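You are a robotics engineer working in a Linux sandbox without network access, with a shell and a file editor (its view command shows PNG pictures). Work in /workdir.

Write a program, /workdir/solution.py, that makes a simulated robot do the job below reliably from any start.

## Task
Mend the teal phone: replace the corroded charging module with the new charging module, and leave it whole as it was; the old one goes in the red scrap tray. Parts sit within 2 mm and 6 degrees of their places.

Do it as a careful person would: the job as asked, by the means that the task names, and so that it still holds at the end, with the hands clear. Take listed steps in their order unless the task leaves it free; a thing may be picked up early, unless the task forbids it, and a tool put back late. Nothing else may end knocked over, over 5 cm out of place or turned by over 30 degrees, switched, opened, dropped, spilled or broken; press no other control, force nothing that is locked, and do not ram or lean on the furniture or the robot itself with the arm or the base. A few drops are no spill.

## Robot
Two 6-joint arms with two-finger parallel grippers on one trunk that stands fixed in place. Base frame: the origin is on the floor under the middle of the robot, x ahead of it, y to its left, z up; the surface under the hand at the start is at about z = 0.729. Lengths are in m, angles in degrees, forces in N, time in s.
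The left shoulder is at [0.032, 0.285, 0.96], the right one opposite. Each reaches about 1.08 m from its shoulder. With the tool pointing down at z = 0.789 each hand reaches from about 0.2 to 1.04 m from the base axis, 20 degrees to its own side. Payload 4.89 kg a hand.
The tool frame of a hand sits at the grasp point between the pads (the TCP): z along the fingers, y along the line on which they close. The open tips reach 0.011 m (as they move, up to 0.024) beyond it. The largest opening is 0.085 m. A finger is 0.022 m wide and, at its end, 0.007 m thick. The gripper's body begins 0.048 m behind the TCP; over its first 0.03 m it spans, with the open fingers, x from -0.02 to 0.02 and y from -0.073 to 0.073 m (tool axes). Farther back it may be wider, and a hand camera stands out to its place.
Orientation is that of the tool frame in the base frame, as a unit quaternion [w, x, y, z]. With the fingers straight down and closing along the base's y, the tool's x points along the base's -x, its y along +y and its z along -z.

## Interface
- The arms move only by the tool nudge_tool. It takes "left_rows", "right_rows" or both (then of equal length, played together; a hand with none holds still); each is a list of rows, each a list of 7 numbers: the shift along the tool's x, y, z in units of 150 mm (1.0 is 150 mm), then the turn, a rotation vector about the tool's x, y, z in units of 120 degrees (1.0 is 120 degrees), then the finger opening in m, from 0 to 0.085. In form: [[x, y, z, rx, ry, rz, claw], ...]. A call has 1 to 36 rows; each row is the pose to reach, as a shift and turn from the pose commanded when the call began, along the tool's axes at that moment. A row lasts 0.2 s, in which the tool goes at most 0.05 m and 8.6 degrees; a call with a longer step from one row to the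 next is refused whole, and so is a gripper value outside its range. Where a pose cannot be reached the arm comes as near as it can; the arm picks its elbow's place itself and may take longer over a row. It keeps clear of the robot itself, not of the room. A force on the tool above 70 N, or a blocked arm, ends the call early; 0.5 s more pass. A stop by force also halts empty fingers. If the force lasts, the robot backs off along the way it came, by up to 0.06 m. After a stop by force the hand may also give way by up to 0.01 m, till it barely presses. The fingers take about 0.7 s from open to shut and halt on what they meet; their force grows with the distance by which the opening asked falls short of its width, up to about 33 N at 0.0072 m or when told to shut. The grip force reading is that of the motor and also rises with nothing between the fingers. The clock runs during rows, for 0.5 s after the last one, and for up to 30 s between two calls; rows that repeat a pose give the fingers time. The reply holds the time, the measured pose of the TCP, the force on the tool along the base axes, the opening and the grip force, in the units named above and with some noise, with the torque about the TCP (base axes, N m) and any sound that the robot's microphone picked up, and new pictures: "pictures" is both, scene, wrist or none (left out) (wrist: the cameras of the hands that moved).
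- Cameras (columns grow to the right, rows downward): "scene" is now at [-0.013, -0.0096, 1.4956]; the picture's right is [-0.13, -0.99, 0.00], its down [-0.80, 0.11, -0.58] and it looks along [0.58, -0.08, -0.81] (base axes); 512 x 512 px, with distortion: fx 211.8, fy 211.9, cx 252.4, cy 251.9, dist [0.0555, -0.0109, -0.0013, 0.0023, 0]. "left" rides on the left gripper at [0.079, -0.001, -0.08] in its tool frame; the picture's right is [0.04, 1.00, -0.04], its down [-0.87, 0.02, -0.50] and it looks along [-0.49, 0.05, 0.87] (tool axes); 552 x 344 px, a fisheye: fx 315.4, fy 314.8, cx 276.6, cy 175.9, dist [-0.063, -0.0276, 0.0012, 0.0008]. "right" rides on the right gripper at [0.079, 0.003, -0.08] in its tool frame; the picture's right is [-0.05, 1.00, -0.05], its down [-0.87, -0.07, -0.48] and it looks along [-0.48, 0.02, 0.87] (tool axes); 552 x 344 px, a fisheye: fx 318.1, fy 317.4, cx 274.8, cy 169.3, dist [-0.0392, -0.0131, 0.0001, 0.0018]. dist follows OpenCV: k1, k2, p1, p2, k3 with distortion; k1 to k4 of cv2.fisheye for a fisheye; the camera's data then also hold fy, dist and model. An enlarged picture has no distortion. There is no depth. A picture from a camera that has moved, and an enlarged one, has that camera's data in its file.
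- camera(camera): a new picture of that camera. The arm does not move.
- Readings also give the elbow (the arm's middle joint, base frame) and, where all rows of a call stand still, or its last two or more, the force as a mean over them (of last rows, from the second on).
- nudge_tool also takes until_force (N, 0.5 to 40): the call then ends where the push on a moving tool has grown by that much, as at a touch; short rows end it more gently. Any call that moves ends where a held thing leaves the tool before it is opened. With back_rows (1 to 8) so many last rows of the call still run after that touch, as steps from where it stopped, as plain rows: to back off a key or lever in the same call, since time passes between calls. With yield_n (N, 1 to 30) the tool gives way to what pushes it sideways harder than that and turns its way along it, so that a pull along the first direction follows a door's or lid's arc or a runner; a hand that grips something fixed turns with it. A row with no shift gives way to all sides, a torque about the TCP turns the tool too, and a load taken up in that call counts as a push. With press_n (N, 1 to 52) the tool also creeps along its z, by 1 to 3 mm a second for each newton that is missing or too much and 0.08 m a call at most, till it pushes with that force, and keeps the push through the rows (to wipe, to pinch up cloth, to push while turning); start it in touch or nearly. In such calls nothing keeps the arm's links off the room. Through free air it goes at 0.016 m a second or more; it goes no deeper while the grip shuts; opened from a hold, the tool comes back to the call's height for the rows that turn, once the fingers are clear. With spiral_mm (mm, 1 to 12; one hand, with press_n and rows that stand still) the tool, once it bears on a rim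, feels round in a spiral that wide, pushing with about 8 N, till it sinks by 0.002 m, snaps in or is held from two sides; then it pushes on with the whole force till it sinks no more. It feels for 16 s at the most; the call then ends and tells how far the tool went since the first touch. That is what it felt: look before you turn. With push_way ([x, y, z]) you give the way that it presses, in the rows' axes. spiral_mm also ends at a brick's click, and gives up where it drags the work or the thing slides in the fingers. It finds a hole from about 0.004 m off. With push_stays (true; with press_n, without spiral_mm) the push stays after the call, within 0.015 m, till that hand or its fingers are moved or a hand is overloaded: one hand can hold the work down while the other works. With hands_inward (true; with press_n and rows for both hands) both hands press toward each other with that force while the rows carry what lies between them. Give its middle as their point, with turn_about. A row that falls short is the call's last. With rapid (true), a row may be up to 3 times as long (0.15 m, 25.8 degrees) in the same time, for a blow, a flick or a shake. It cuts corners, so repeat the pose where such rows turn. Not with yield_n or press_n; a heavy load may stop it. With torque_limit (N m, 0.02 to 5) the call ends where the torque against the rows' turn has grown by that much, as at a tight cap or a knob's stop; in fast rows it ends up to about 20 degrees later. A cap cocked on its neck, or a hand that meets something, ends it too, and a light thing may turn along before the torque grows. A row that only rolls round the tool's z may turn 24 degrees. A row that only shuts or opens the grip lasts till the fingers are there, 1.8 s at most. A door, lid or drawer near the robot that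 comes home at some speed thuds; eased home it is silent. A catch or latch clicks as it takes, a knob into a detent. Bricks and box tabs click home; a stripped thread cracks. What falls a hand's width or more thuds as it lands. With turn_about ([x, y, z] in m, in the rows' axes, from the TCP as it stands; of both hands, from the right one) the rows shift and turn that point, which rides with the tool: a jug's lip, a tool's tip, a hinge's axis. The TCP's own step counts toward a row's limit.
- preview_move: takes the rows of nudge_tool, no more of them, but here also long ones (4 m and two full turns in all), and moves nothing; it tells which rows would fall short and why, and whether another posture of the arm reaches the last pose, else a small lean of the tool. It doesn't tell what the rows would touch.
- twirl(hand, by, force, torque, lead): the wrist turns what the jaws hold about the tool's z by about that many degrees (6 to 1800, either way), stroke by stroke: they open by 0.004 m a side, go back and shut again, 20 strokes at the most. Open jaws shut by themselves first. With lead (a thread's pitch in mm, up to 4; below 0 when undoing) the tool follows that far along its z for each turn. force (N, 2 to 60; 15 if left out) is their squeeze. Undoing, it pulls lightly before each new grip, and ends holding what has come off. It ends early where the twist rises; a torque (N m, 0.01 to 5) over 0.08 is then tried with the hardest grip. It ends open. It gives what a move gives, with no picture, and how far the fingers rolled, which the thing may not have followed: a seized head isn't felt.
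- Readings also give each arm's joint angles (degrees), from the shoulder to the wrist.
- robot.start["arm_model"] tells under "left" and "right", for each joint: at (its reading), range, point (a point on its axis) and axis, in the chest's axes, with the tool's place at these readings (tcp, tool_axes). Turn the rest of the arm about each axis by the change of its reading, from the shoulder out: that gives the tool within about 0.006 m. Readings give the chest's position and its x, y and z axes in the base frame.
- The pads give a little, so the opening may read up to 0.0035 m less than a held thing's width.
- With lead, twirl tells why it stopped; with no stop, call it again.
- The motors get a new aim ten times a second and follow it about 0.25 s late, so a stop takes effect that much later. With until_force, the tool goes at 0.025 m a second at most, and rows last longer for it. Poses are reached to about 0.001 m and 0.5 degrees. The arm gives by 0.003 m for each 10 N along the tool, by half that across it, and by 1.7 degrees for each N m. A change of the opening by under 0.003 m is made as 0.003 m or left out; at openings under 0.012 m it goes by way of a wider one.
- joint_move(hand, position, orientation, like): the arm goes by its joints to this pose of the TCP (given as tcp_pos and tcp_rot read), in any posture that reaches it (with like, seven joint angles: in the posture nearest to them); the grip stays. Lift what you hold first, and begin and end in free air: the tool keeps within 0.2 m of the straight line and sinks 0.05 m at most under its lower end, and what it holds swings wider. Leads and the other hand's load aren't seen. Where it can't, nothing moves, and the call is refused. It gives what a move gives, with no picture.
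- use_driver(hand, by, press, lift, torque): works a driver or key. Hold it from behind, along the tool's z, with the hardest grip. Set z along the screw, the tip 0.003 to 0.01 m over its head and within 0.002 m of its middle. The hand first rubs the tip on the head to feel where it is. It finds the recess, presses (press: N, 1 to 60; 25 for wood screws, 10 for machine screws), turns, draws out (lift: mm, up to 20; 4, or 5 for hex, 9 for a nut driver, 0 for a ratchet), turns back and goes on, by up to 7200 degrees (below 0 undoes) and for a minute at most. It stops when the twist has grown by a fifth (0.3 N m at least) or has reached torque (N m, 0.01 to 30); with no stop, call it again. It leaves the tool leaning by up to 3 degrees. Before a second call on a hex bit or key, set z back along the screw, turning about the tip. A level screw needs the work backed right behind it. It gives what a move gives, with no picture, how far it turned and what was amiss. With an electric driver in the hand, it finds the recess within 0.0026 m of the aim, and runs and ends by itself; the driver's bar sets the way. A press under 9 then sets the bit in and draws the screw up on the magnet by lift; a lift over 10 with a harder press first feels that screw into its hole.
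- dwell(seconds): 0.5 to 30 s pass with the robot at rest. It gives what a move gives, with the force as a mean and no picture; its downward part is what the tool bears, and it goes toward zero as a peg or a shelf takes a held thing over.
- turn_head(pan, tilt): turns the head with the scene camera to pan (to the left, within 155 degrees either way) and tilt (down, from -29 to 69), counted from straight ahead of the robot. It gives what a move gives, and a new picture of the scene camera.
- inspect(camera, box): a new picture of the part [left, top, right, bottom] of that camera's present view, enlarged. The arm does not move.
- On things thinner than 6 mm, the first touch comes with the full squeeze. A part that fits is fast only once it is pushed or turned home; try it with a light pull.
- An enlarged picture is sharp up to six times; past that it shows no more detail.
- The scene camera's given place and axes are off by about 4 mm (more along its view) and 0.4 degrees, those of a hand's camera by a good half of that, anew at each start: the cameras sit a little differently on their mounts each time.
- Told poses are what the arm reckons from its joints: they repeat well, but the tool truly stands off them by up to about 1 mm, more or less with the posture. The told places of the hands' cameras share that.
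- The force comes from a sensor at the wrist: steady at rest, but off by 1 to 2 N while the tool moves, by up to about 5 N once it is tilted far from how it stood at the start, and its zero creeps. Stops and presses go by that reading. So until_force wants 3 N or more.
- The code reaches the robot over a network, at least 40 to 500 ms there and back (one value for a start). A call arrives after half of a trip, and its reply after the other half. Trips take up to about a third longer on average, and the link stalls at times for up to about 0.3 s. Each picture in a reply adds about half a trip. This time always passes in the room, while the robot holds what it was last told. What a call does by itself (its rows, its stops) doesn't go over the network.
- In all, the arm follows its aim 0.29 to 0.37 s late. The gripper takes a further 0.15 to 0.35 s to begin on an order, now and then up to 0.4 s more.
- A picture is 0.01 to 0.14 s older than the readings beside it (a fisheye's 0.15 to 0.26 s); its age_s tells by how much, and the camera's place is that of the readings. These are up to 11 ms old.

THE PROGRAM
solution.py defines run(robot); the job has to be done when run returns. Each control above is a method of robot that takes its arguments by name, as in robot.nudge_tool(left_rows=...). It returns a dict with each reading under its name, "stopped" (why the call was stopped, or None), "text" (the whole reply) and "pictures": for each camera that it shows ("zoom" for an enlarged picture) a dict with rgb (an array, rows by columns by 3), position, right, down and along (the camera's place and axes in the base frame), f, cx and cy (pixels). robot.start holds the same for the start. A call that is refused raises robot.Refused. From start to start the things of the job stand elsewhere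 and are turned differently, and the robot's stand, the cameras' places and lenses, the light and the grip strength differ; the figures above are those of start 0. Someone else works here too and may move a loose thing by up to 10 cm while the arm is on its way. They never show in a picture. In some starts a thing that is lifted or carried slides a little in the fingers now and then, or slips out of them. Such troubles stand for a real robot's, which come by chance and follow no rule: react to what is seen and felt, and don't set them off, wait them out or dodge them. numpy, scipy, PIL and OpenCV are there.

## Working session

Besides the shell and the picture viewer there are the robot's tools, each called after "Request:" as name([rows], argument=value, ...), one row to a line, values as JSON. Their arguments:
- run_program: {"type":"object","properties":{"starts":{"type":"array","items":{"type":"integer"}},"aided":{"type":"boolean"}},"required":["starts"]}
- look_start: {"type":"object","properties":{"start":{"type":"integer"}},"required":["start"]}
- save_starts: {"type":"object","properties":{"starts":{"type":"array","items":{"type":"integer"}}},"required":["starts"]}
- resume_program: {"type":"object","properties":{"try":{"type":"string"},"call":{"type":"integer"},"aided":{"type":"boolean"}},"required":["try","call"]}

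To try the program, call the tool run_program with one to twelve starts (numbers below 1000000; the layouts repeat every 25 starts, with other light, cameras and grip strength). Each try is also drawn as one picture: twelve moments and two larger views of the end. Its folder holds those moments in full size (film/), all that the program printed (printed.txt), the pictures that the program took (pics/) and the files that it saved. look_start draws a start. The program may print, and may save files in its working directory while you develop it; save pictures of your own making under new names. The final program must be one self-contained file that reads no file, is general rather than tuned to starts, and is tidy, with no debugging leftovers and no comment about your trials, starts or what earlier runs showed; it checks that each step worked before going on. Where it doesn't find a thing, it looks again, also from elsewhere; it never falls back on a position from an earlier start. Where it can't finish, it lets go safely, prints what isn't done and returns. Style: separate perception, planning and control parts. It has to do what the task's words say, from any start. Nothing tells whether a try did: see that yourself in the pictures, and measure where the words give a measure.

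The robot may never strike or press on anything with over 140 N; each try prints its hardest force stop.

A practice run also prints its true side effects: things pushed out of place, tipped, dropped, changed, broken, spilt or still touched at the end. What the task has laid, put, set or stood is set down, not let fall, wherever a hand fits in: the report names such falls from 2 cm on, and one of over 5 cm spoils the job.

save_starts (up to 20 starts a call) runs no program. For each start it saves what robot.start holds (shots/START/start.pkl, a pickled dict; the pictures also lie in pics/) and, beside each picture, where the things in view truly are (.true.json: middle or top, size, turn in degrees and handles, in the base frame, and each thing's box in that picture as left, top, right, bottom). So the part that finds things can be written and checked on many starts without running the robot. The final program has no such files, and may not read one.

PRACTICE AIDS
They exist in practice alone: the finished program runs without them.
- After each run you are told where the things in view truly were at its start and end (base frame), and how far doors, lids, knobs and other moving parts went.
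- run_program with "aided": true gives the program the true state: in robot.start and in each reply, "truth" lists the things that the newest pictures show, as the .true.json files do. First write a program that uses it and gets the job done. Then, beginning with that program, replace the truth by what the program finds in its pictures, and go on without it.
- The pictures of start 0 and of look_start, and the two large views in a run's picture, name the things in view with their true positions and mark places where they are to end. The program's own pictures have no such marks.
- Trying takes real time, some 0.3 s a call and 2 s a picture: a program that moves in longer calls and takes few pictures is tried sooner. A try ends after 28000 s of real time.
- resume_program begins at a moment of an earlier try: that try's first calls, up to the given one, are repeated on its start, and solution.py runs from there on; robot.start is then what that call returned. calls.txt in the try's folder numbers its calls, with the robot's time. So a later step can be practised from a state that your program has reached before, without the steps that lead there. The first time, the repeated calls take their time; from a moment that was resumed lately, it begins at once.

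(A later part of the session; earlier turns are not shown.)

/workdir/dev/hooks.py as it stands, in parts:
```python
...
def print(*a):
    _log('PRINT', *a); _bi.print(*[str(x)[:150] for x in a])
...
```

```bash
cd /workdir && cat src/3_planning.py
```

```text
# ======================================================================================================
# Planning
# ======================================================================================================

class Arm:
    """Where an arm can put its hand."""

    SPAN = 0.80                 # from shoulder to wrist, with the elbow still a little bent
    WRIST_LENGTH = 0.10         # in the plane of the arm, square to the hand
    WRIST_OFFSET = 0.133        # inward from that plane
    HAND_LENGTH = 0.242
    WRIST_RANGE = 160           # degrees either way

    def __init__(self, shoulder):
        self.shoulder = shoulder

    def own(self, place):
        """A pose that is given for the right arm, mirrored if this is the left."""
        mirror = np.diag([1, -np.sign(self.shoulder[1]), 1, 1])
        return mirror @ place @ mirror

    def stretch(self, points):
        return np.linalg.norm(points[..., :2] - self.shoulder[:2], axis=-1)

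    def strain(self, phone, tray):
        """How far the job makes the arm stretch; over the tray the hand may lean much more than in the phone."""
        return max(self.stretch(phone[:3, 3]), self.stretch(tray[:3, 3]) - 0.09)

    def heading(self, point):
        """The way that the arm points when its hand is over a point."""
        x, y, _ = point - self.shoulder
        outward = np.arcsin(min(self.WRIST_OFFSET / np.hypot(x, y), 1)) * np.sign(self.shoulder[1])
        return np.degrees(np.arctan2(y, x) + outward)

    def wrist_turn(self, hand):
        """How far from the middle of its range the wrist stands at a pose of the hand."""
        return wrap(yaw_of(hand) - self.heading(hand[:3, 3]))

    def turned_to(self, hand):
        """A pose of the hand, or its like with the fingers swapped if the wrist does not turn so far."""
        return hand if abs(self.wrist_turn(hand)) < self.WRIST_RANGE else hand @ pose(yaw=180)

    def reaches(self, hand):
        top = hand @ pose((0, 0, self.HAND_LENGTH))
        (back, out), (upright, up) = (inv(pose(self.shoulder, self.heading(top[:3, 3]))) @ top)[::2, 2:]
        wrist = (out, up) - np.array([upright, -back]) * self.WRIST_LENGTH / np.hypot(upright, back)
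        return np.linalg.norm(wrist) < self.SPAN

    def leant(self, hand, z):
        """A pose of the hand, tipped back over an edge at height z under it till the arm reaches."""
        edge = pose((*hand[:2, 3], z), self.heading(hand[:3, 3])) @ pose((-0.025, 0, 0))
        poses = [edge @ pose(pitch=-lean) @ inv(edge) @ hand for lean in range(0, 37, 2)]
        return next(filter(self.reaches, poses), poses[-1])


class Bench:
    """What is known about the work place, and the hand poses that follow from it."""

    def __init__(self, phone, scale, arm):
        self.phone, self.scale, self.unit, self.arm = phone, scale, scale * MM, arm
        self.shapes = {part: Shape(part.blocks, scale) for part in OTHER_SIDE}
        self.fitted = {*STACK, OLD_MODULE}
        self.places = {part: self.seat(part) for part in self.fitted}
        self.misses = Counter()         # failed grasps on each part where it now lies
        self.tray = self.mat_points = self.mat_room = None

    def level(self, height):
        """The z of a nominal height in the phone's frame."""
        return self.phone[2, 3] + height * self.unit

    def seat(self, part):
        return self.phone @ pose(np.array([part.seat[0], 0, part.seat[1]]) * self.unit)

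    def note(self, part, place):
        self.places.pop(OTHER_SIDE[part], None)
        self.places[part] = self.seat(part) if part in self.fitted and self.lies_in_seat(part, place) else place

    def move_phone(self, move):
        self.places = {part: move @ place if self.over_phone(place) else place for part, place in self.places.items()}
        self.phone = move @ self.phone

    def lies_in_seat(self, part, place):
        """Whether all sides of a part are in its seat; of one that is known to be fitted, a rough match will do."""
        x, y = self.shapes[part].half
        ends = np.array([[x, 0, 0], [-x, 0, 0], [0, y, 0], [0, -y, 0]])
        off = (apply(inv(self.seat(part)) @ place, ends) - ends) / MM - (0, 0, PROUD)
        slack = 3.0 if part in self.fitted else 1.5
        return max(np.abs(off[:, :2]).max(), off[:, 2].mean(), off[:, 2].max() - 0.6) < slack

    def over_phone(self, place):
        return outside(place[:3, 3], self.phone, np.multiply(PHONE_HALF, self.unit)) < 0

    def others(self, part):
        """The phone and all parts but one, each as a pose and a half size."""
        return [(self.seat(COVER), np.multiply(PHONE_HALF, self.unit)),
                *((place, self.shapes[other].half) for other, place in self.places.items()
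                  if other not in (part, OTHER_SIDE[part]))]

    def leant(self, hold, *places):
        """A hold with the least lean at which the arm reaches it at some places, or else at the first; or None."""
        for lean in sorted(range(-24, 25, 2), key=abs):
            if all(self.arm.reaches(self.grasp(replace(hold, lean=lean), place)) for place in places):
                return replace(hold, lean=lean)
        return self.leant(hold, places[0]) if places[1:] else None

    def reachable(self, holds, *places):
        """Those of some holds that the arm reaches, the nearly upright ones first."""
        return sorted(filter(None, (self.leant(hold, *places) for hold in holds)), key=lambda h: max(abs(h.lean), 4))

    def meets_holder(self, hold, place):
        """Whether the back of a finger would meet the rim of the holder, for a part that lies beside that."""
        back = self.width(hold) / 2 + (hold.play / 2 + 12) * MM
        edges = [square((0, 0, up * MM), (FINGER_WIDTH / 2, back, 0)) for up in range(0, 21, 2)]
        edges = apply(self.tips(hold, place), np.vstack(edges))
        within = outside(edges, self.phone, np.multiply(HOLDER_PLATE.half, self.unit)) < 0
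        return (within & (edges[:, 2] < self.level(HOLDER_PLATE.top - 3))).any()

    def drawbacks(self, hold, place):
        """What speaks against a hold, the worst first. One that goes down to a floor tips a part that is propped up."""
        slope = abs((place @ pose(yaw=hold.yaw))[2, 1])
        may_tip = hold.tight and not (self.over_phone(place) or self.within_tray(place))
        return self.meets_holder(hold, place), max(slope, 0.15), may_tip

    def holds(self, part, place):
        """The ways to take a part at a place, the best first."""
        holds = self.reachable(part.holds, place, self.seat(part) if part in UNDERSIDES else place)
        if not self.lies_in_seat(part, place):
            holds += self.reachable(part.spare_holds, place)
        return sorted(holds or part.holds, key=lambda hold: self.drawbacks(hold, place))

    def touch(self, part, *presses):
        """The hand's pose and opening at which its fingertips meet a fitted part in one of some ways."""
        top = raised(self.seat(part), part.middle * self.unit)
        press = (self.reachable(presses, top) or presses)[0]
        return self.grasp(press, top), self.width(press)

    def brace(self, arm):
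        """The pose at which an arm's closed fingers bear on its side of the holder, lying back out of the way."""
        side = np.sign(arm.shoulder[1])
        plate = at_height(self.phone, self.level(HOLDER_PLATE.top))
        return self.grasp(Hold(0, 0, (35, 50 * side), yaw=90 * side, lean=-55), plate)

    def hold(self, part, place):
        """How to take a part at a place: anew after each miss."""
        holds = self.holds(part, place)
        return holds[self.misses[part] % len(holds)]

    def hemmed_in(self, part):
        """Whether a part outside the phone has been missed in every hold for which the holder leaves room."""
        place = self.places[part]
        clear = sum(not self.meets_holder(hold, place) for hold in self.holds(part, place))
        return self.misses[part] >= np.clip(clear, 1, 4) and not self.over_phone(place)

    def room_at(self, point, part):
        """How far a point lies from the holder, the tray and all parts but one."""
        things = [*self.others(part), (self.phone, np.multiply(HOLDER_PLATE.half, self.unit))]
        if self.tray is not None:
            things.append((self.tray, np.multiply(TRAY_HALF, MM)))
        return min(outside(point, *thing) for thing in things)

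    def ways_out(self, part, spots):
        """Level poses at some spots with x pointing into the open, best first; by choice across a spot's own x."""
        def merit(way):
            end = apply(way, (3 * RAKE_STROKE, 0, 0))
            room = min(self.room_at(end, part), 0.04)
            return room + 0.025 * abs(way[:3, 0] @ spots[0][:3, 1]) - max(self.arm.stretch(end), UPRIGHT_REACH)

        ways = [levelled(spot) @ pose(yaw=turn) for spot in spots for turn in (90, -90, 0, 180)]
        return sorted(ways, key=merit, reverse=True)

    def raking(self, part, spots, attempt, strokes=(1, 1, 1)):
        """The way to rake a part by one of some spots, and the strokes along it; few in the tray, which slides."""
        if not any(map(self.within_tray, spots)):
            return self.ways_out(part, spots)[attempt % 3], strokes
        spot = min(spots, key=lambda spot: apart(spot, self.tray))
        x, y = self.tray[:2, 3] - spot[:2, 3]
        return pose(spot[:3, 3], np.degrees(np.arctan2(y, x))), strokes[:1] if attempt < TRAY_RAKES else ()

    def freeing(self, part, attempt):
        """How to rake a part that is hemmed in: by turns from above and, where the fingers have room, from behind."""
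        place, pushes = self.places[part], []
        for way in self.ways_out(part, [place]):
            extent = apply(inv(way) @ place, self.shapes[part].points)[:, 0]
            behind, ahead = way @ pose((extent.min() - 0.012, 0, 0)), apply(way, (4 * RAKE_STROKE, 0, 0))
            if self.room_at(behind[:3, 3], part) > 0.012 and self.room_at(ahead, part) > 0:
                pushes.append(behind)
        if attempt % 2 and pushes:
            return pushes[attempt // 2 % len(pushes)], (1, 1, 1, 1)
        spots = [place @ pose(np.array([*at, 0]) * self.unit) for at in {hold.at for hold in part.relay}]
        return self.raking(part, spots, attempt)

    def width(self, hold):
        return hold.width * self.unit

    def tips(self, hold, place):
        """Where the fingertips go for a hold on a part at a place."""
        return place @ pose(np.array([*hold.at, -hold.depth]) * self.unit, hold.yaw)

    def grasp(self, hold, place):
        """The hand's pose for a hold on a part at a place; what leaning fingertips have below its top is centred."""
        slope, depth = np.radians(hold.lean), hold.depth * self.unit
        below = min(FINGER_WIDTH, depth / max(abs(np.tan(slope)), 1e-9))
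        side = np.sign(hold.lean) / 2
        corner = self.tips(hold, place) @ pose((-side * below, 0, 0), pitch=-hold.lean)
        return corner @ pose((side * FINGER_WIDTH, 0, finger_reach(self.width(hold))))

    def takeover(self, underside, place, given):
        """How to take a part from a hand that has the given hold on its underside: hold, hand pose and part pose."""
        hold = OTHER_SIDE[underside].relay[1 - underside.relay.index(given)]
        hold = replace(hold, depth=hold.depth + 3, play=14)
        place = place @ pose((0, 0, -self.shapes[underside].height), roll=180)
        grasp = self.grasp(hold, place)
        return hold, grasp if -110 < yaw_of(self.arm.own(grasp)) < 70 else grasp @ pose(yaw=180), place

    def hover(self, hold, place, height):
        """An upright hand pose over the grasp, no lower than clears everything on the bench."""
        above = raised(levelled(self.grasp(hold, place)), height)
        return at_height(above, max(above[2, 3], self.travel_level))

    @property
    def travel_level(self):
        return self.level(COVER.seat[1] + 8) + finger_reach(0)

    def carry_level(self, part):
        """The z at which a carried part's top goes: low, but with its underside above the open phone."""
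        return self.level(SPEAKER.seat[1] + 5) + self.shapes[part].height

    def resting_levels(self, part):
        """The heights at which the top of a loose part may lie."""
        return [self.level(height) + self.shapes[part].height
                for height in (MAT_LEVEL, BOARD_LEVEL + 4, HOLDER_PLATE.top, OLD_MODULE.seat[1])]

    def within_reach(self, place):
        """Whether the hand gets to a place and has room there; the leaflet stands behind the phone."""
        return self.arm.stretch(place[:3, 3]) < LEANING_REACH and place[0, 3] < self.phone[0, 3] + 0.14

    def room_beside(self, place, radius):
        return np.linalg.norm(self.mat_points[:, :2] - place[:2, 3], axis=1) - radius

    def keep_off(self, place):
        """Note that something lies on the mat at a place."""
        self.mat_room = np.minimum(self.mat_room, self.room_beside(place, 0.04))

    def parking(self, part, yaw, arm):
        """A place on the bare mat for an arm to lay a part, near the phone and clear of the other parts."""
        points = self.mat_points
        needed = self.shapes[part].radius + 0.025
        room = np.min([self.mat_room] + [self.room_beside(place, self.shapes[other].radius + 0.005)
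                                         for other, place in self.places.items() if other != part], axis=0)
        stretches = np.array([self.arm.stretch(points), arm.stretch(points)])
        cost = np.linalg.norm(points[:, :2] - self.phone[:2, 3], axis=1) + 0.2 * stretches.mean(0)
        usable = (room > needed) & (points[:, 0] < self.phone[0, 3])
        usable &= (stretches.min(0) > 0.35) & (stretches.max(0) < UPRIGHT_REACH - 0.05)
        if not usable.any():
            raise Setback(f"no free place on the mat for the {part.name}")
        x, y, _ = points[usable][cost[usable].argmin()]
        return pose((x, y, self.level(MAT_LEVEL) + self.shapes[part].height), yaw_of(self.phone) + yaw)

    def scrap_place(self, grip):
        """Where the old module goes in the tray, with the fingers opening along the tray's length.

        A hand that has to lean turns its camera outward instead, where it stays high and looks down into the tray.
        """
        middle = np.r_[self.tray[:2, 3], self.level(BOARD_LEVEL + TRAY_FLOOR) + self.shapes[OLD_MODULE].height]
        yaw = wrap(2 * (yaw_of(self.tray) + 90)) / 2
        if self.arm.stretch(middle) > UPRIGHT_REACH:
            yaw = self.arm.heading(middle) + 145
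        return self.arm.leant(pose(middle, yaw + yaw_of(grip)) @ inv(grip), middle[2]) @ grip

    def at_tray_height(self, place):
        return self.level(MAT_LEVEL + TRAY_FLOOR + 2) < place[2, 3] < self.level(BOARD_LEVEL + TRAY_HEIGHT)

    def within_tray(self, place):
        return self.tray is not None and outside(place[:3, 3], self.tray, np.multiply(TRAY_HALF, MM)) < -0.003


UPRIGHT_REACH = 0.90        # from the shoulder, seen from above
LEANING_REACH = 1.08
RAKE_STROKE = 0.012
TRAY_RAKES = 3
TO_AND_FRO = (1, 1, 1, -1)  # strokes for a part that stands on edge, which may topple one way only

# Hand poses in the phone's frame that show the holder's screws from several sides.
SURVEY_STATIONS = (pose((0, 0.025, 0.105), yaw=85), pose((0, -0.025, 0.105), yaw=-85),
                   pose((-0.055, 0, 0.060)), pose((0.100, 0, 0.065)))

# Poses of the right hand; those of the left are their mirror images.
REST = pose((0.44, -0.31, 1.20))                            # clear of the other arm and of the head camera's view
STANDBY = pose((0.58, -0.30, 1.00))                         # while the other hand gets ready to take a part
OFFER = pose((0.50, -0.02, 0.99), yaw=45, pitch=-70)        # holding the part out to it


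def interpolate(start, goal, pace):
    """Poses along a straight move, none farther from the last than a row allows."""
    change = untwist(inv(start) @ goal)
    count = int(np.ceil(max(np.linalg.norm(change[:3]) / pace, np.degrees(np.linalg.norm(change[3:])) / 8, 1) - 1e-6))
    return [start @ twist(change * (i + 1) / count) for i in range(count)]


058: CLEAN build (md5 691666b0) 300-311: 12/12; slips in 300,302,308,310
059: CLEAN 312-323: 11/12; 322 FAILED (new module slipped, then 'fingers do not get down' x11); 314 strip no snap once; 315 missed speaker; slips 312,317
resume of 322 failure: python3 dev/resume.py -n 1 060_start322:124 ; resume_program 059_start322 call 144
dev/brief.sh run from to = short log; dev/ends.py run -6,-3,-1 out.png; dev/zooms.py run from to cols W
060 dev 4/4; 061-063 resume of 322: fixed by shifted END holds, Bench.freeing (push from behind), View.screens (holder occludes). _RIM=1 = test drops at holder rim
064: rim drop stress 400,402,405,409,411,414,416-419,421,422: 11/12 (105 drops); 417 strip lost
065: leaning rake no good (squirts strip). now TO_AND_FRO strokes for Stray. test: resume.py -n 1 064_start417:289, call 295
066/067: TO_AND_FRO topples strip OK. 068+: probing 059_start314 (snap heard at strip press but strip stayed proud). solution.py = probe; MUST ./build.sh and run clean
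```

```bash
cd /workdir && cat src/5_scout.py
```

```text
# ======================================================================================================
# Looking round: perception for which the head or the hand has to move
# ======================================================================================================

WORK_AREA = np.array([0.70, 0.0, 0.757])        # middle of the hands' reach, at about the holder's height
FOUND = 0.72                                    # score at which a close look counts


class Scout:
    def __init__(self, robot, hands):
        self.robot, self.hand = robot, hands[0]
        self.wrists = {hand: Camera(robot, hand.side, robot.start["pictures"][hand.side], hand) for hand in hands}
        self.scene = Camera(robot, "scene", robot.start["pictures"]["scene"])
        self.bench = None
        self.landmarks = []                     # stations, each with where the screws show from it in the phone's frame
        self.first_view = None                  # of the bench, before any part was moved
        self.vain_hunts = 0                     # each makes the next look come from another side

    @property
    def wrist(self):
        return self.wrists[self.hand]

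    def face(self, point):
        x, y, z = point - self.scene.mount[:3, 3]
        reply = ask(self.robot, "turn_head", pan=float(np.degrees(np.arctan2(y, x))),
                    tilt=float(min(np.degrees(np.arctan2(-z, np.hypot(x, y))), 65)))
        self.scene.mount = told_pose(reply["pictures"]["scene"])

    # ---- the phone

    def find_phone(self):
        shapes = [Shape(CLOSED_PHONE, scale) for scale in USUAL_SCALE * np.array([0.94, 1.0, 1.06])]
        self.hand.withdraw()
        for aside in (0.0, 0.25, -0.25):
            centre = WORK_AREA + (0, aside, 0)
            self.face(centre)
            view = self.scene.look(square(centre, 0.31))
            sighting = best(search(view, shape, centre, 0.25) for shape in shapes)
            if sighting.score > 0.2:
                balance_white(view, sighting.pose)
                return view, sighting.pose
        raise Setback("the phone is not to be seen")

    def glance(self):
        """Where the head camera sees the phone and the tray."""
        self.bench = Bench(self.find_phone()[1], USUAL_SCALE, self.hand.arm)
        self.look_over_bench()
        return self.bench.phone, self.bench.tray

    def look_at_holder(self, phone, station):
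        self.hand.travel(self.hand.arm.leant(phone @ station, phone[2, 3]), phone[2, 3] + 0.06, opening=0.012)
        return self.wrist.look(apply(phone, SCREWS * (1.3, 2.4, 0) * MM))

    def measure_phone(self, phone):
        """Look at the holder's screws from several sides, which also shows how the hand camera truly sits."""
        views, scale = [], USUAL_SCALE
        self.wrist.correction = np.eye(4)
        for station in 2 * SURVEY_STATIONS:
            view = self.look_at_holder(phone, station)
            if not views:
                shape = Shape(CLOSED_PHONE, scale)
                phone = best(search(view, shape, view.slide(phone[:3, 3], phone[2, 3] + lift), 0.04,
                                    yaw_of(phone) + np.arange(-8, 9)) for lift in np.arange(-0.03, 0.031, 0.006)).pose
                balance_white(view, phone)
            views.append(view)
            marks = screw_marks(views, phone, scale)
            if len(marks) >= 3:
                phone, scale, self.wrist.correction, miss = survey_holder(marks, phone)
                if len(views) >= len(SURVEY_STATIONS) and len(marks) >= 9 and miss < 0.3:
                    return phone, scale, views
        raise Setback("the holder's screws were not seen clearly")

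    def touch_off(self, phone, scale):
        """Touch the cover to tie the camera's heights to the fingertips."""
        top, opening = Bench(phone, scale, self.hand.arm).touch(COVER, Hold(20, 0), Hold(20, 0, (-50, 0)))
        self.hand.travel(raised(top, 0.012), top[2, 3] + 0.02, opening)
        if not self.hand.feel(raised(top, -0.014)):
            raise Setback("the cover was not felt where it was seen")
        error = self.hand.pose[2, 3] - top[2, 3]
        self.hand.move(raised(top, error + 0.012))
        self.wrist.correction = shifted(self.wrist.correction, self.wrist.mount[2, :3] * error)
        return raised(phone, error)

    def survey(self):
        self.scene.correction = np.eye(4)
        view, seen = self.find_phone()
        phone, scale, views = self.measure_phone(seen)
        self.bench = Bench(self.touch_off(phone, scale), scale, self.hand.arm)
        self.scene.correction = pose((phone[:3, 3] - view.slide(seen[:3, 3], phone[2, 3])) @ view.told[:3, :3])
        screws = apply(self.bench.phone, SCREWS * self.bench.unit)
        shown = [apply(inv(self.bench.phone), screws_near(view, screws)[1]) for view in views]
        self.landmarks = sorted(zip(2 * SURVEY_STATIONS, shown), key=lambda landmark: -len(landmark[1]))
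        return self.bench

    def follow_phone(self):
        """See whether the holder has slid, as it may under a pull, and move the phone's frame along."""
        bench = self.bench
        for station, screws in self.landmarks:
            before, after = screws_near(self.look_at_holder(bench.phone, station), apply(bench.phone, screws))
            if len(before) < 2:
                continue
            for move in (np.eye(4), level_move(before, after)):
                if np.linalg.norm(apply(move, before) - after, axis=1).max() < 0.6 * MM:
                    return bench.move_phone(move)
        raise Setback("the holder is no longer where it stood")

    # ---- the mat and the tray

    def bench_centre(self, level, aside=0.0):
        return at_height(shifted(self.bench.phone, (-0.1, aside - 0.08, 0)), self.bench.level(level))[:3, 3]

    def look_over_bench(self):
        """Find the bare mat and the scrap tray with the head camera, turning the head if need be."""
        bench = self.bench
        self.hand.withdraw()
        for aside in (0.0, -0.25, 0.25):
            centre = self.bench_centre(MAT_LEVEL, aside)
            if aside:
                self.face(centre)
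            view = self.scene.look(square(centre, 0.33))
            if not aside:
                bench.mat_points, bench.mat_room = find_free_mat(view, centre, 0.36)
            self.first_view = self.first_view or view
            tray = find_tray(view, self.bench_centre(BOARD_LEVEL + TRAY_HEIGHT / 2, aside), 0.42)
            if tray.score > 0.5:
                bench.tray = tray.pose
                return
        raise Setback("the scrap tray is not to be seen")

    def tray_below(self, near):
        """Look for the tray round a place with the hand camera; returns whether it is there."""
        centre = np.r_[near[:2, 3], self.bench.level(BOARD_LEVEL + TRAY_HEIGHT / 2)]
        tray = find_tray(self.wrist.look(square(centre, 0.09)), centre, 0.16)
        self.bench.tray = tray.pose if tray.score > 0.3 else None
        return self.bench.tray is not None

    def lies_in_tray(self, part):
        bench, place = self.bench, self.bench.places[part]
        if not bench.at_tray_height(place):
            return False
        self.hand.travel(self.viewpoint(part, place, 0.085), bench.travel_level, MAX_OPENING)
        return self.tray_below(place) and bench.within_tray(place)

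    # ---- the parts

    def viewpoint(self, part, place, height, back=0.0):
        arm, turn = self.hand.arm, (0, 45, -45)[self.vain_hunts % 3]
        hover = self.bench.hover(self.bench.hold(part, place), place, height) @ pose(yaw=turn)
        return arm.leant(arm.turned_to(hover) @ pose((-back, 0, 0)), place[2, 3])

    def look_closely(self, part, place, margin):
        bench = self.bench
        opening = bench.width(bench.hold(part, place)) + 0.016
        self.hand.travel(self.viewpoint(part, place, 0.025), bench.travel_level, opening)
        view = self.wrist.look(apply(place, bench.shapes[part].surround(margin)))
        view.screens.append((bench.phone, Shape([HOLDER_PLATE], bench.scale).solids))
        return view

    def accept(self, sighting):
        """The pose of a sighting that is good enough, or None; the tray's walls hide some of what lies in it."""
        return sighting.pose if sighting.score > FOUND - 0.15 * self.bench.within_tray(sighting.pose) else None

    def confirm(self, part, place):
        """The exact pose of a part that lies within a few millimetres of a place, or None."""
        view = self.look_closely(part, place, 0.008)
        sighting = fit([view], self.bench.shapes[part], place, (3, 3, 1, 1.5, 1.5, 4),
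                       sunk=self.bench.lies_in_seat(part, place) or self.bench.within_tray(place))
        return self.accept(sighting)

    def seek(self, part, near, half):
        """The pose of a part that lies in any way within a square round a place, or None."""
        bench, shape = self.bench, self.bench.shapes[part]
        if not bench.within_reach(near):
            return None
        near = pose(near[:3, 3], yaw_of(bench.phone))
        self.hand.travel(self.viewpoint(part, near, 0.11, back=0.04), bench.travel_level, MAX_OPENING)
        wide = self.wrist.look(square(near[:3, 3], shape.radius / 2 + 0.08))
        rough = recognise(wide, shape, near[:3, 3], half, bench.resting_levels(part))
        if rough.score < 0.3 or not bench.within_reach(rough.pose):
            return None
        close = self.look_closely(part, rough.pose, 0.015)
        place = triangulate(wide, close, shape, rough.pose, sunk=bench.lies_in_seat(part, rough.pose)).pose
        sighting = best(fit([close], shape, place, (2, 2, 1.5, 3, 3, 3), sunk)
                        for sunk in {False, bench.over_phone(place) or bench.within_tray(place)})
        if part in UNDERSIDES.values() and bench.over_phone(place) and part.blocks[0].colour == "black":
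            return None                     # the clamps and the phone's frame pass for a plain black underside
        return self.accept(sighting)

    def newcomer(self, part):
        """Where the head camera sees something of a part's colour that was not there at first, or None."""
        self.hand.withdraw()
        view = self.scene.look(square(self.bench_centre(MAT_LEVEL), 0.33))
        place = find_newcomer(self.first_view, view, part.blocks[0].colour, self.bench_centre(BOARD_LEVEL + 8), 0.33,
                              self.bench.others(part))
        return place if place is not None and self.bench.within_reach(place) else None

    def lookalikes(self, part):
        """The places at which the head camera sees something like a part."""
        shape, doubtful = self.bench.shapes[part], []
        for y, x in product((-0.11, 0.11, -0.33, 0.33), (0.0, -0.23)):
            self.hand.withdraw()
            centre = np.r_[self.bench.phone[:2, 3] + (x, y), self.bench.level(BOARD_LEVEL) + shape.height]
            sighting = search(self.scene.look(square(centre, 0.125 + shape.radius / 2)), shape, centre, 0.125)
            if sighting.score > 0.45:
                yield sighting.pose
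            else:
                doubtful.append(sighting)
        for sighting in sorted(doubtful, key=lambda s: -s.score)[:3]:
            yield sighting.pose

    def hunt(self, part, last):
        """The side of a lost part that is up, and its pose."""
        if last is not None and (found := self.seek(part, last, 0.08)) is not None:
            return part, found
        underside, stray = UNDERSIDES[part], self.newcomer(part)
        rounds = [(part, [stray], 0.04), (underside, [stray], 0.04), (part, self.lookalikes(part), 0.08)]
        if stray is None or self.vain_hunts % 2:
            rounds.append((underside, [last], 0.08))
        for side, places, half in rounds:
            for near in places:
                if near is not None and (found := self.seek(side, near, half)) is not None:
                    return side, found
        self.vain_hunts += 1
        raise Setback(f"the {part.name} is not to be seen") if stray is None else Stray(part, stray)

    def locate(self, part):
        """Find a part and note its place; returns the side of it that is up."""
        bench = self.bench
        side = UNDERSIDES[part] if UNDERSIDES[part] in bench.places else part
        last = bench.places.get(side)
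        found = None if last is None else self.confirm(side, last)
        if found is None:
            side, found = self.hunt(part, last)
        if part == STRIP and abs(yaw_of(inv(last) @ found)) > 90:
            found = found @ pose(yaw=180)       # its ends look alike: keep it the way round that it was
        bench.note(side, found if tilt_of(found) > 2 else levelled(found))
        self.vain_hunts = 0
        return side

    def in_fingers(self, part, grip):
        """How a held part sits in the hand's frame, given how it last did, or None."""
        shape, hand = self.bench.shapes[part], self.hand
        view = self.wrist.look(apply(hand.pose @ grip, shape.surround(0.012)))
        freedom = (np.array([(3, 0.7, 2), (1, 4, 1.5)]) @ np.abs(grip[:3, :3])).ravel()
        sighting = fit([view], shape, hand.pose @ grip, freedom)
        if sighting.score < 0.85:
            tips = pose((0, 0, -finger_reach(hand.width)))
            slides = [tips @ pose((x * MM, 0, 0), pitch=pitch) @ inv(tips)
                      for x in range(-9, 10, 3) for pitch in (0, -8, 8, -18, 18)]
            sighting = best([sighting] + [fit([view], shape, hand.pose @ slide @ grip, freedom) for slide in slides])
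        return inv(hand.pose) @ sighting.pose if sighting.score > FOUND - 0.1 else None
```

```bash
cd /workdir && ls runs | tail -40; cat dev/hooks.py | head -80; ls dev
```

```text
058_start310
058_start311
059_start312
059_start313
059_start314
059_start315
059_start316
059_start317
059_start318
059_start319
059_start320
059_start321
059_start322
059_start323
060_start308
060_start314
060_start315
060_start322
061_start322
062_start322
063_start322
064_start400
064_start402
064_start405
064_start409
064_start411
064_start414
064_start416
064_start417
064_start418
064_start419
064_start421
064_start422
065_start417
066_start417
067_start417
068_start314
069_start314
070_start314
071_start314


# ---------------- development hooks
import pickle as _pk, time as _tm, traceback as _tb, builtins as _bi
np.set_printoptions(precision=2, suppress=True, linewidth=220)
_S = dict(t=0, call=0, pic=0, truth={}, rep=None, calls=[])
_TN = {"back cover": "teal back cover", "battery": "flat battery", "speaker box": "speaker box", "link strip": "link strip",
       "corroded module": "corroded charging module", "new module": "charging module"}
_TN.update({'overturned ' + k: v for k, v in list(_TN.items())})
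def _log(*a):
    with open('log.txt', 'a') as f: _bi.print('%3d %5.1f' % (_S['call'], _S['t']), *a, file=f)
def print(*a):
    _log('PRINT', *a); _bi.print(*[str(x)[:150] for x in a])
def _ps(T):
    e = Rotation.from_matrix(T[:3, :3]).as_euler('ZYX', degrees=True)
    return '(%.1f %.1f %.1f | %.1f %.1f %.1f)' % (*(T[:3, 3] * 1000), *e)
class _Robot:
    def __init__(s, r):
        s._r = r; s.start = r.start; s.Refused = r.Refused
    def __getattr__(s, n):
        def f(**k):
            if n == 'nudge_tool' and _S.get('drop') and len(k.get(_S['rep'].hand.side + '_rows', ())) > 6: r = _drop(s._r, k[_S['rep'].hand.side + '_rows'])
            else: r = getattr(s._r, n)(**k)
            _S['call'] += 1; _S['t'] = r.get('time', _S['t'])
            for t in r.get('truth', []): _S['truth'][t['name']] = (t, _S['call'])
            if n == 'inspect': _S['pic'] += 1
            c = dict(r); c['pictures'] = {a: {x: (y if x != 'rgb' else y.shape) for x, y in b.items()} for a, b in r.get('pictures', {}).items()}
            _S['calls'].append((n, k, c))
            return r
        return f
_DROPS = 0; _RIM = 0
def _drop(robot, rows):
    _S['drop'] = 0; rng = _S['rng']; h = _S['rep'].hand; b = _S['rep'].bench
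    P = np.array([apply(inv(b.phone) @ h.aim @ h.TOOL_AXES, np.array(r[:3]) * 0.15) for r in rows])
    near = [i for i in range(1, len(rows) - 1) if abs(P[i, 0]) < 0.16 and abs(P[i, 1]) < 0.24] or [2]
    if _RIM: near = [i for i in near if -0.005 < max(abs(P[i, 0]) - 0.097, abs(P[i, 1]) - 0.056) < 0.035] or near
    i = max(int(rng.choice(near)) - 2, 0)
    rows = [list(r[:6]) + [min(r[6] + 0.014, 0.085) if n >= i else r[6]] for n, r in enumerate(rows[:i + 4])]
    r = robot.nudge_tool(**{h.side + '_rows': rows}); t = r['text']
    r = robot.nudge_tool(**{h.side + '_rows': [[0] * 6 + [h.opening]] * 3}); r['stopped'] = 'TEST DROP: the held thing left the tool'
    _log('  DROP', _S['rep'].held.name, [l for l in t.splitlines() if l.startswith('heard')])
    return r
def _maybe_drop(s, target):
    rng = _S.setdefault('rng', np.random.default_rng(int(s.bench.phone[0, 3] * 1e9) + int(_tm.time())))
    key = (s.held.name, _S.get('step'))
    if key not in _S.setdefault('dropped', set()) and rng.random() < _DROPS: _S['drop'] = 1
    _S['dropped'].add(key)
def _wrap(owner, name, after=None, before=None):
    g = globals(); old = getattr(owner, name) if owner else g[name]
    def new(*a, **k):
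        if before: before(*a, **k)
        r = old(*a, **k)
        if after: after(r, *a, **k)
        return r
    setattr(owner, name, new) if owner else g.__setitem__(name, new)
def _rel(T):
    b = _S['rep'].scout.bench
    return _ps(inv(b.phone) @ T) if b else _ps(T)
def _play_after(r, h, poses, **o):
    tip = h.pose @ pose((0, 0, -finger_reach(h.width)))
    snd = [l for l in _S['calls'][-1][2]['text'].splitlines() if l.startswith(('heard', 'stops so'))]
    _log('    mv' + 'L' * (h.side == 'left'), 'F' if o else ' ', 'tip', _rel(tip), 'err', (h.aim[:3, 3] - h.pose[:3, 3]) * 1000, 'w %.1f/%.1f g %.0f' % (h.width * 1000, h.opening * 1000, _S['calls'][-1][2][h.side + '_grasp_force']), 'f', h.force, *snd, (r or '')[28:70])
_wrap(Hand, '_play', _play_after)
_wrap(Camera, 'look', lambda v, *a: setattr(v, 'id', _S['pic']))
def _name(shape):
    b = _S['rep'].scout.bench
    return next((p for p, s in b.shapes.items() if s is shape), None) if b else None
def _fit_after(r, views, shape, guess, *a, **k):
    p = _name(shape); b = _S['rep'].scout.bench; tr = ''
    if p and _TN[p.name] in _S['truth']:
        t, c = _S['truth'][_TN[p.name]]
        mid = apply(r.pose, [(shape.points[:, 0].max() + shape.points[:, 0].min()) / 2, 0, -shape.height / 2])
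        tr = 'vs truth%s %s yaw %.1f tilt %d' % ('' if c == _S['call'] else '(old)', (mid - t['centre']) * 1000, wrap(yaw_of(r.pose) - t['yaw'] - 90), t['tilt'])
    _log('  fit', p.name if p else '', [v.id for v in views], 'score %.2f' % r.score, 'seat', _ps(inv(b.seat(p)) @ r.pose) if p else '', 'chg', _ps(inv(guess) @ r.pose), tr)
_wrap(None, 'fit', _fit_after)
_wrap(None, 'search', lambda r, v, sh, *a, **k: _log('  search', getattr(_name(sh), 'name', ''), v.id, 'score %.2f' % r.score, _ps(r.pose)))
_wrap(None, 'find_tray', lambda r, v, *a: _log('  tray', v.id, 'score %.2f' % r.score, _ps(r.pose), [_S['truth'].get('red scrap tray', [{}])[0].get(k) for k in ('centre', 'yaw')]))
_wrap(None, 'survey_holder', lambda r, m, g: _log('  survey', len(m), _ps(r[0]), 'scale %.4f' % r[1], 'cam', _ps(r[2]), 'miss %.3f' % r[3]))
_wrap(None, 'balance_white', lambda r, v, p: _log('  balance', v.camera.name, v.camera.balance, 'light %.0f' % v.light))
_wrap(Repair, '__init__', lambda r, s, rb: _S.__setitem__('rep', s))
best.sh
brief.sh
bundle.py
cal0.pkl
calib0.py
close.py
close2.py
ctx.sh
diff.py
drops.py
e1.py
e2.py
e3.py
e4.py
e5.py
e6.py
e7.py
e8.py
e9.py
ed.py
ends.py
f1.py
final.py
fitgeo.py
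g1.py
g2.py
geo.py
glare.py
hooks.py
inhand.py
kin.py
lib0.py
mat.py
modgrip.py
newc.py
newc2.py
patch.py
pic.py
rakes.sh
refit.py
reg.py
replay.py
resume.py
resume_tail.py
rough.py
screws_later.py
seeks.py
seeks2.py
show.py
slides.py
surv_stats.py
surv_test.py
tools.py
touches.py
tray.py
tries.py
views.py
zooms.py
```

```bash
cd /workdir && cat dev/touches.py; sed -n 80,140p dev/hooks.py; grep -n "press" runs/060_start314/log.txt | head -20
```

```text
import glob,re,os,sys,collections
# sequences of consecutive F moves: list where a TOUCH was followed by further travel (false touches)
cnt=collections.Counter()
for r in sorted(glob.glob('/workdir/runs/0*')):
    f=r+'/log.txt'
    if not os.path.exists(f) or int(os.path.basename(r)[:3])<int(sys.argv[1]): continue
    L=open(f).read().splitlines(); prev=None; n=0; fl=[]
    for l in L:
        a=re.search(r'mvL? (F?)\s+tip \((\S+) (\S+) (\S+) \|',l)
        if not a: prev=None; continue
        z=float(a[4]); T='force on the tool' in l
        if a[1]: n+=1
        if prev is not None and a[1] and abs(prev-z)>=0.4: fl.append('%s:%.1f%s'%(l.split()[0],prev-z,'T' if T else ''))
        prev=z if T else None
    print(os.path.basename(r),n,' '.join(fl))
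_wrap(Repair, '__init__', lambda r, s, rb: _S.__setitem__('rep', s))
_wrap(Scout, 'touch_off', lambda r, s, p, sc: _log('  touch_off %.2f' % ((r[2, 3] - p[2, 3]) * 1000), _S['truth'].get('phone body', [None])[0]))
for _n in ('take_out', 'scrap', 'put_in', 'grasp', 'carry', 'lower', 'press_home', 'seek', 'hunt', 'let_go', 'turn_over', 'rake'):
    _wrap(Repair if hasattr(Repair, _n) else Scout, _n, None, lambda s, *a, _n=_n, **k: _log(('== ' if _n in ('take_out', 'scrap', 'put_in', 'loosen') else ' -') + _n, *[x.name for x in a if isinstance(x, Part)]))
for _n in ('take_out', 'scrap', 'put_in'): _wrap(Repair, _n, None, lambda *a, _n=_n: _S.__setitem__('step', _n))
_wrap(Repair, 'carry', lambda *a: _S.__setitem__('drop', 0), _maybe_drop)
_wrap(Repair, 'lower', lambda r, *a: _log('  rest %.1f' % (r * 1000)))
_wrap(Repair, 'feel_top', lambda r, *a: _log('  proud %.1f' % (r * 1000)))
_wrap(Scout, 'in_fingers', lambda r, s, p, g: _log('  slide', p.name, _ps(inv(g) @ r) if r is not None else None))
_wrap(None, 'screws_near', lambda r, v, p: _log('  screws', v.id, len(p), len(r[0])))
_wrap(Scout, 'newcomer', lambda r, s, p: _log('  newcomer', p.name, _S['pic'], None if r is None else _ps(r), _S['truth'].get(_TN[p.name], [{}])[0].get('centre')))
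_FORCE = {}      # phone x in cm -> (side, how far the phone is made to seem)
def _chosen(r, s):
    p = s.scout.bench.phone[:3, 3]; key = min(_FORCE, key=lambda k: np.hypot(*(np.array(k) - p[:2])), default=None)
    if key is not None and np.hypot(*(np.array(key) - p[:2])) < 0.03:
        side, far = _FORCE[key]
        if s.hand.side != side: s.hand, s.helper = s.helper, s.hand; s.scout.hand = s.hand
        if far:
            d = far - s.hand.arm.stretch(np.array(key)); Arm.SPAN -= d; globals()['UPRIGHT_REACH'] -= d
    _log('  hand', s.hand.side, 'phone %.3f tray %.3f span %.3f' % (s.hand.arm.stretch(p), s.hand.arm.stretch(s.scout.bench.tray[:3, 3]), Arm.SPAN))
_wrap(Repair, 'choose_hand', _chosen)
_wrap(Repair, 'grasp', lambda r, s, *a: _log('  hold', s.hold))
_wrap(Bench, 'move_phone', None, lambda b, mv: _log('  follow', _ps(inv(b.phone) @ mv @ b.phone), '%.2f' % yaw_of(mv)))
_run = run
def run(robot):
    t0 = _tm.time()
    try:
        _run(_Robot(robot))
    except Exception:
        _log(_tb.format_exc()); _bi.print(_tb.format_exc()[-400:])
    st = dict(robot.start); st['pictures'] = {a: {x: (y if x != 'rgb' else y.shape) for x, y in b.items()} for a, b in st['pictures'].items()}
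    _pk.dump((st, _S['calls']), open('calls.pkl', 'wb'))
    _log('real %.0f s cpu %.0f s pics %d' % (_tm.time() - t0, _tm.process_time(), _S['pic']))
268:151 305.3  -press_home new module
314:186 368.4  -press_home link strip
356:217 426.5  -press_home speaker box
401:251 488.1  -press_home battery
582:317 618.7  -press_home back cover
```

```bash
cd /workdir && cat > dev/presses.py <<'E'
import glob,re,os,sys,collections,numpy as np
D=collections.defaultdict(list)
for r in sorted(glob.glob('/workdir/runs/0*')):
    f=r+'/log.txt'
    if not os.path.exists(f) or int(os.path.basename(r)[:3])<int(sys.argv[1]): continue
    cur=None
    for l in open(f):
        if '-press_home' in l:
            cur=[l.split('-press_home')[1].strip(),[],False,os.path.basename(r)]; D[cur[0]].append(cur)
        elif cur and ' proud ' in l: cur[1].append(float(l.split()[-1]))
        elif cur and 'snap' in l and 'heard' in l: cur[2]=True
        elif '==' in l or ' -grasp' in l: cur=None
for k,v in D.items():
    g=np.array([c[1] for c in v if len(c[1])==2 and c[2]])
    print(k,len(g),'drop',np.sort(g[:,0]-g[:,1]).round(1)[:12],'after',np.sort(g[:,1])[-6:], 'before', np.sort(g[:,0])[:6])
    print('   odd',[(c[3],c[1],c[2]) for c in v if not(len(c[1])==2 and c[2])])
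E
python3 dev/presses.py 47
```

```text
new module 57 drop [0.9 0.9 0.9 0.9 0.9 0.9 1.  1.  1.  1.  1.  1. ] after [0.3 0.3 0.4 0.4 0.5 0.6] before [0.9 1.  1.1 1.1 1.1 1.1]
   odd []
link strip 56 drop [0.3 0.3 0.8 0.9 0.9 1.  1.  1.  1.  1.  1.  1.1] after [0.2 0.2 0.2 0.3 0.6 0.8] before [0.5 0.8 0.8 0.8 0.9 0.9]
   odd []
speaker box 53 drop [0.9 1.  1.  1.  1.  1.  1.  1.  1.  1.1 1.1 1.1] after [0.2 0.2 0.3 0.3 0.3 0.4] before [0.8 1.  1.  1.  1.  1. ]
   odd []
battery 53 drop [0.8 1.  1.  1.  1.  1.  1.  1.  1.  1.  1.1 1.1] after [0.3 0.3 0.3 0.3 0.4 0.4] before [0.7 1.  1.  1.  1.  1.1]
   odd []
back cover 53 drop [1.  1.  1.  1.  1.  1.  1.1 1.1 1.1 1.1 1.1 1.1] after [0.1 0.1 0.1 0.1 0.2 0.2] before [0.7 0.7 0.8 0.9 0.9 0.9]
   odd []
```

```bash
cd /workdir && cat >> dev/presses.py <<'E'
for c in D['link strip']:
    if c[1][0]-c[1][1]<0.85 or c[1][1]>0.4: print(c)
E
python3 dev/presses.py 47 | tail -4
```

```text
   odd []
['link strip', [1.1, 0.8], True, '051_start139']
['link strip', [1.0, 0.2], True, '057_start47']
['link strip', [0.9, 0.6], True, '067_start417']
```

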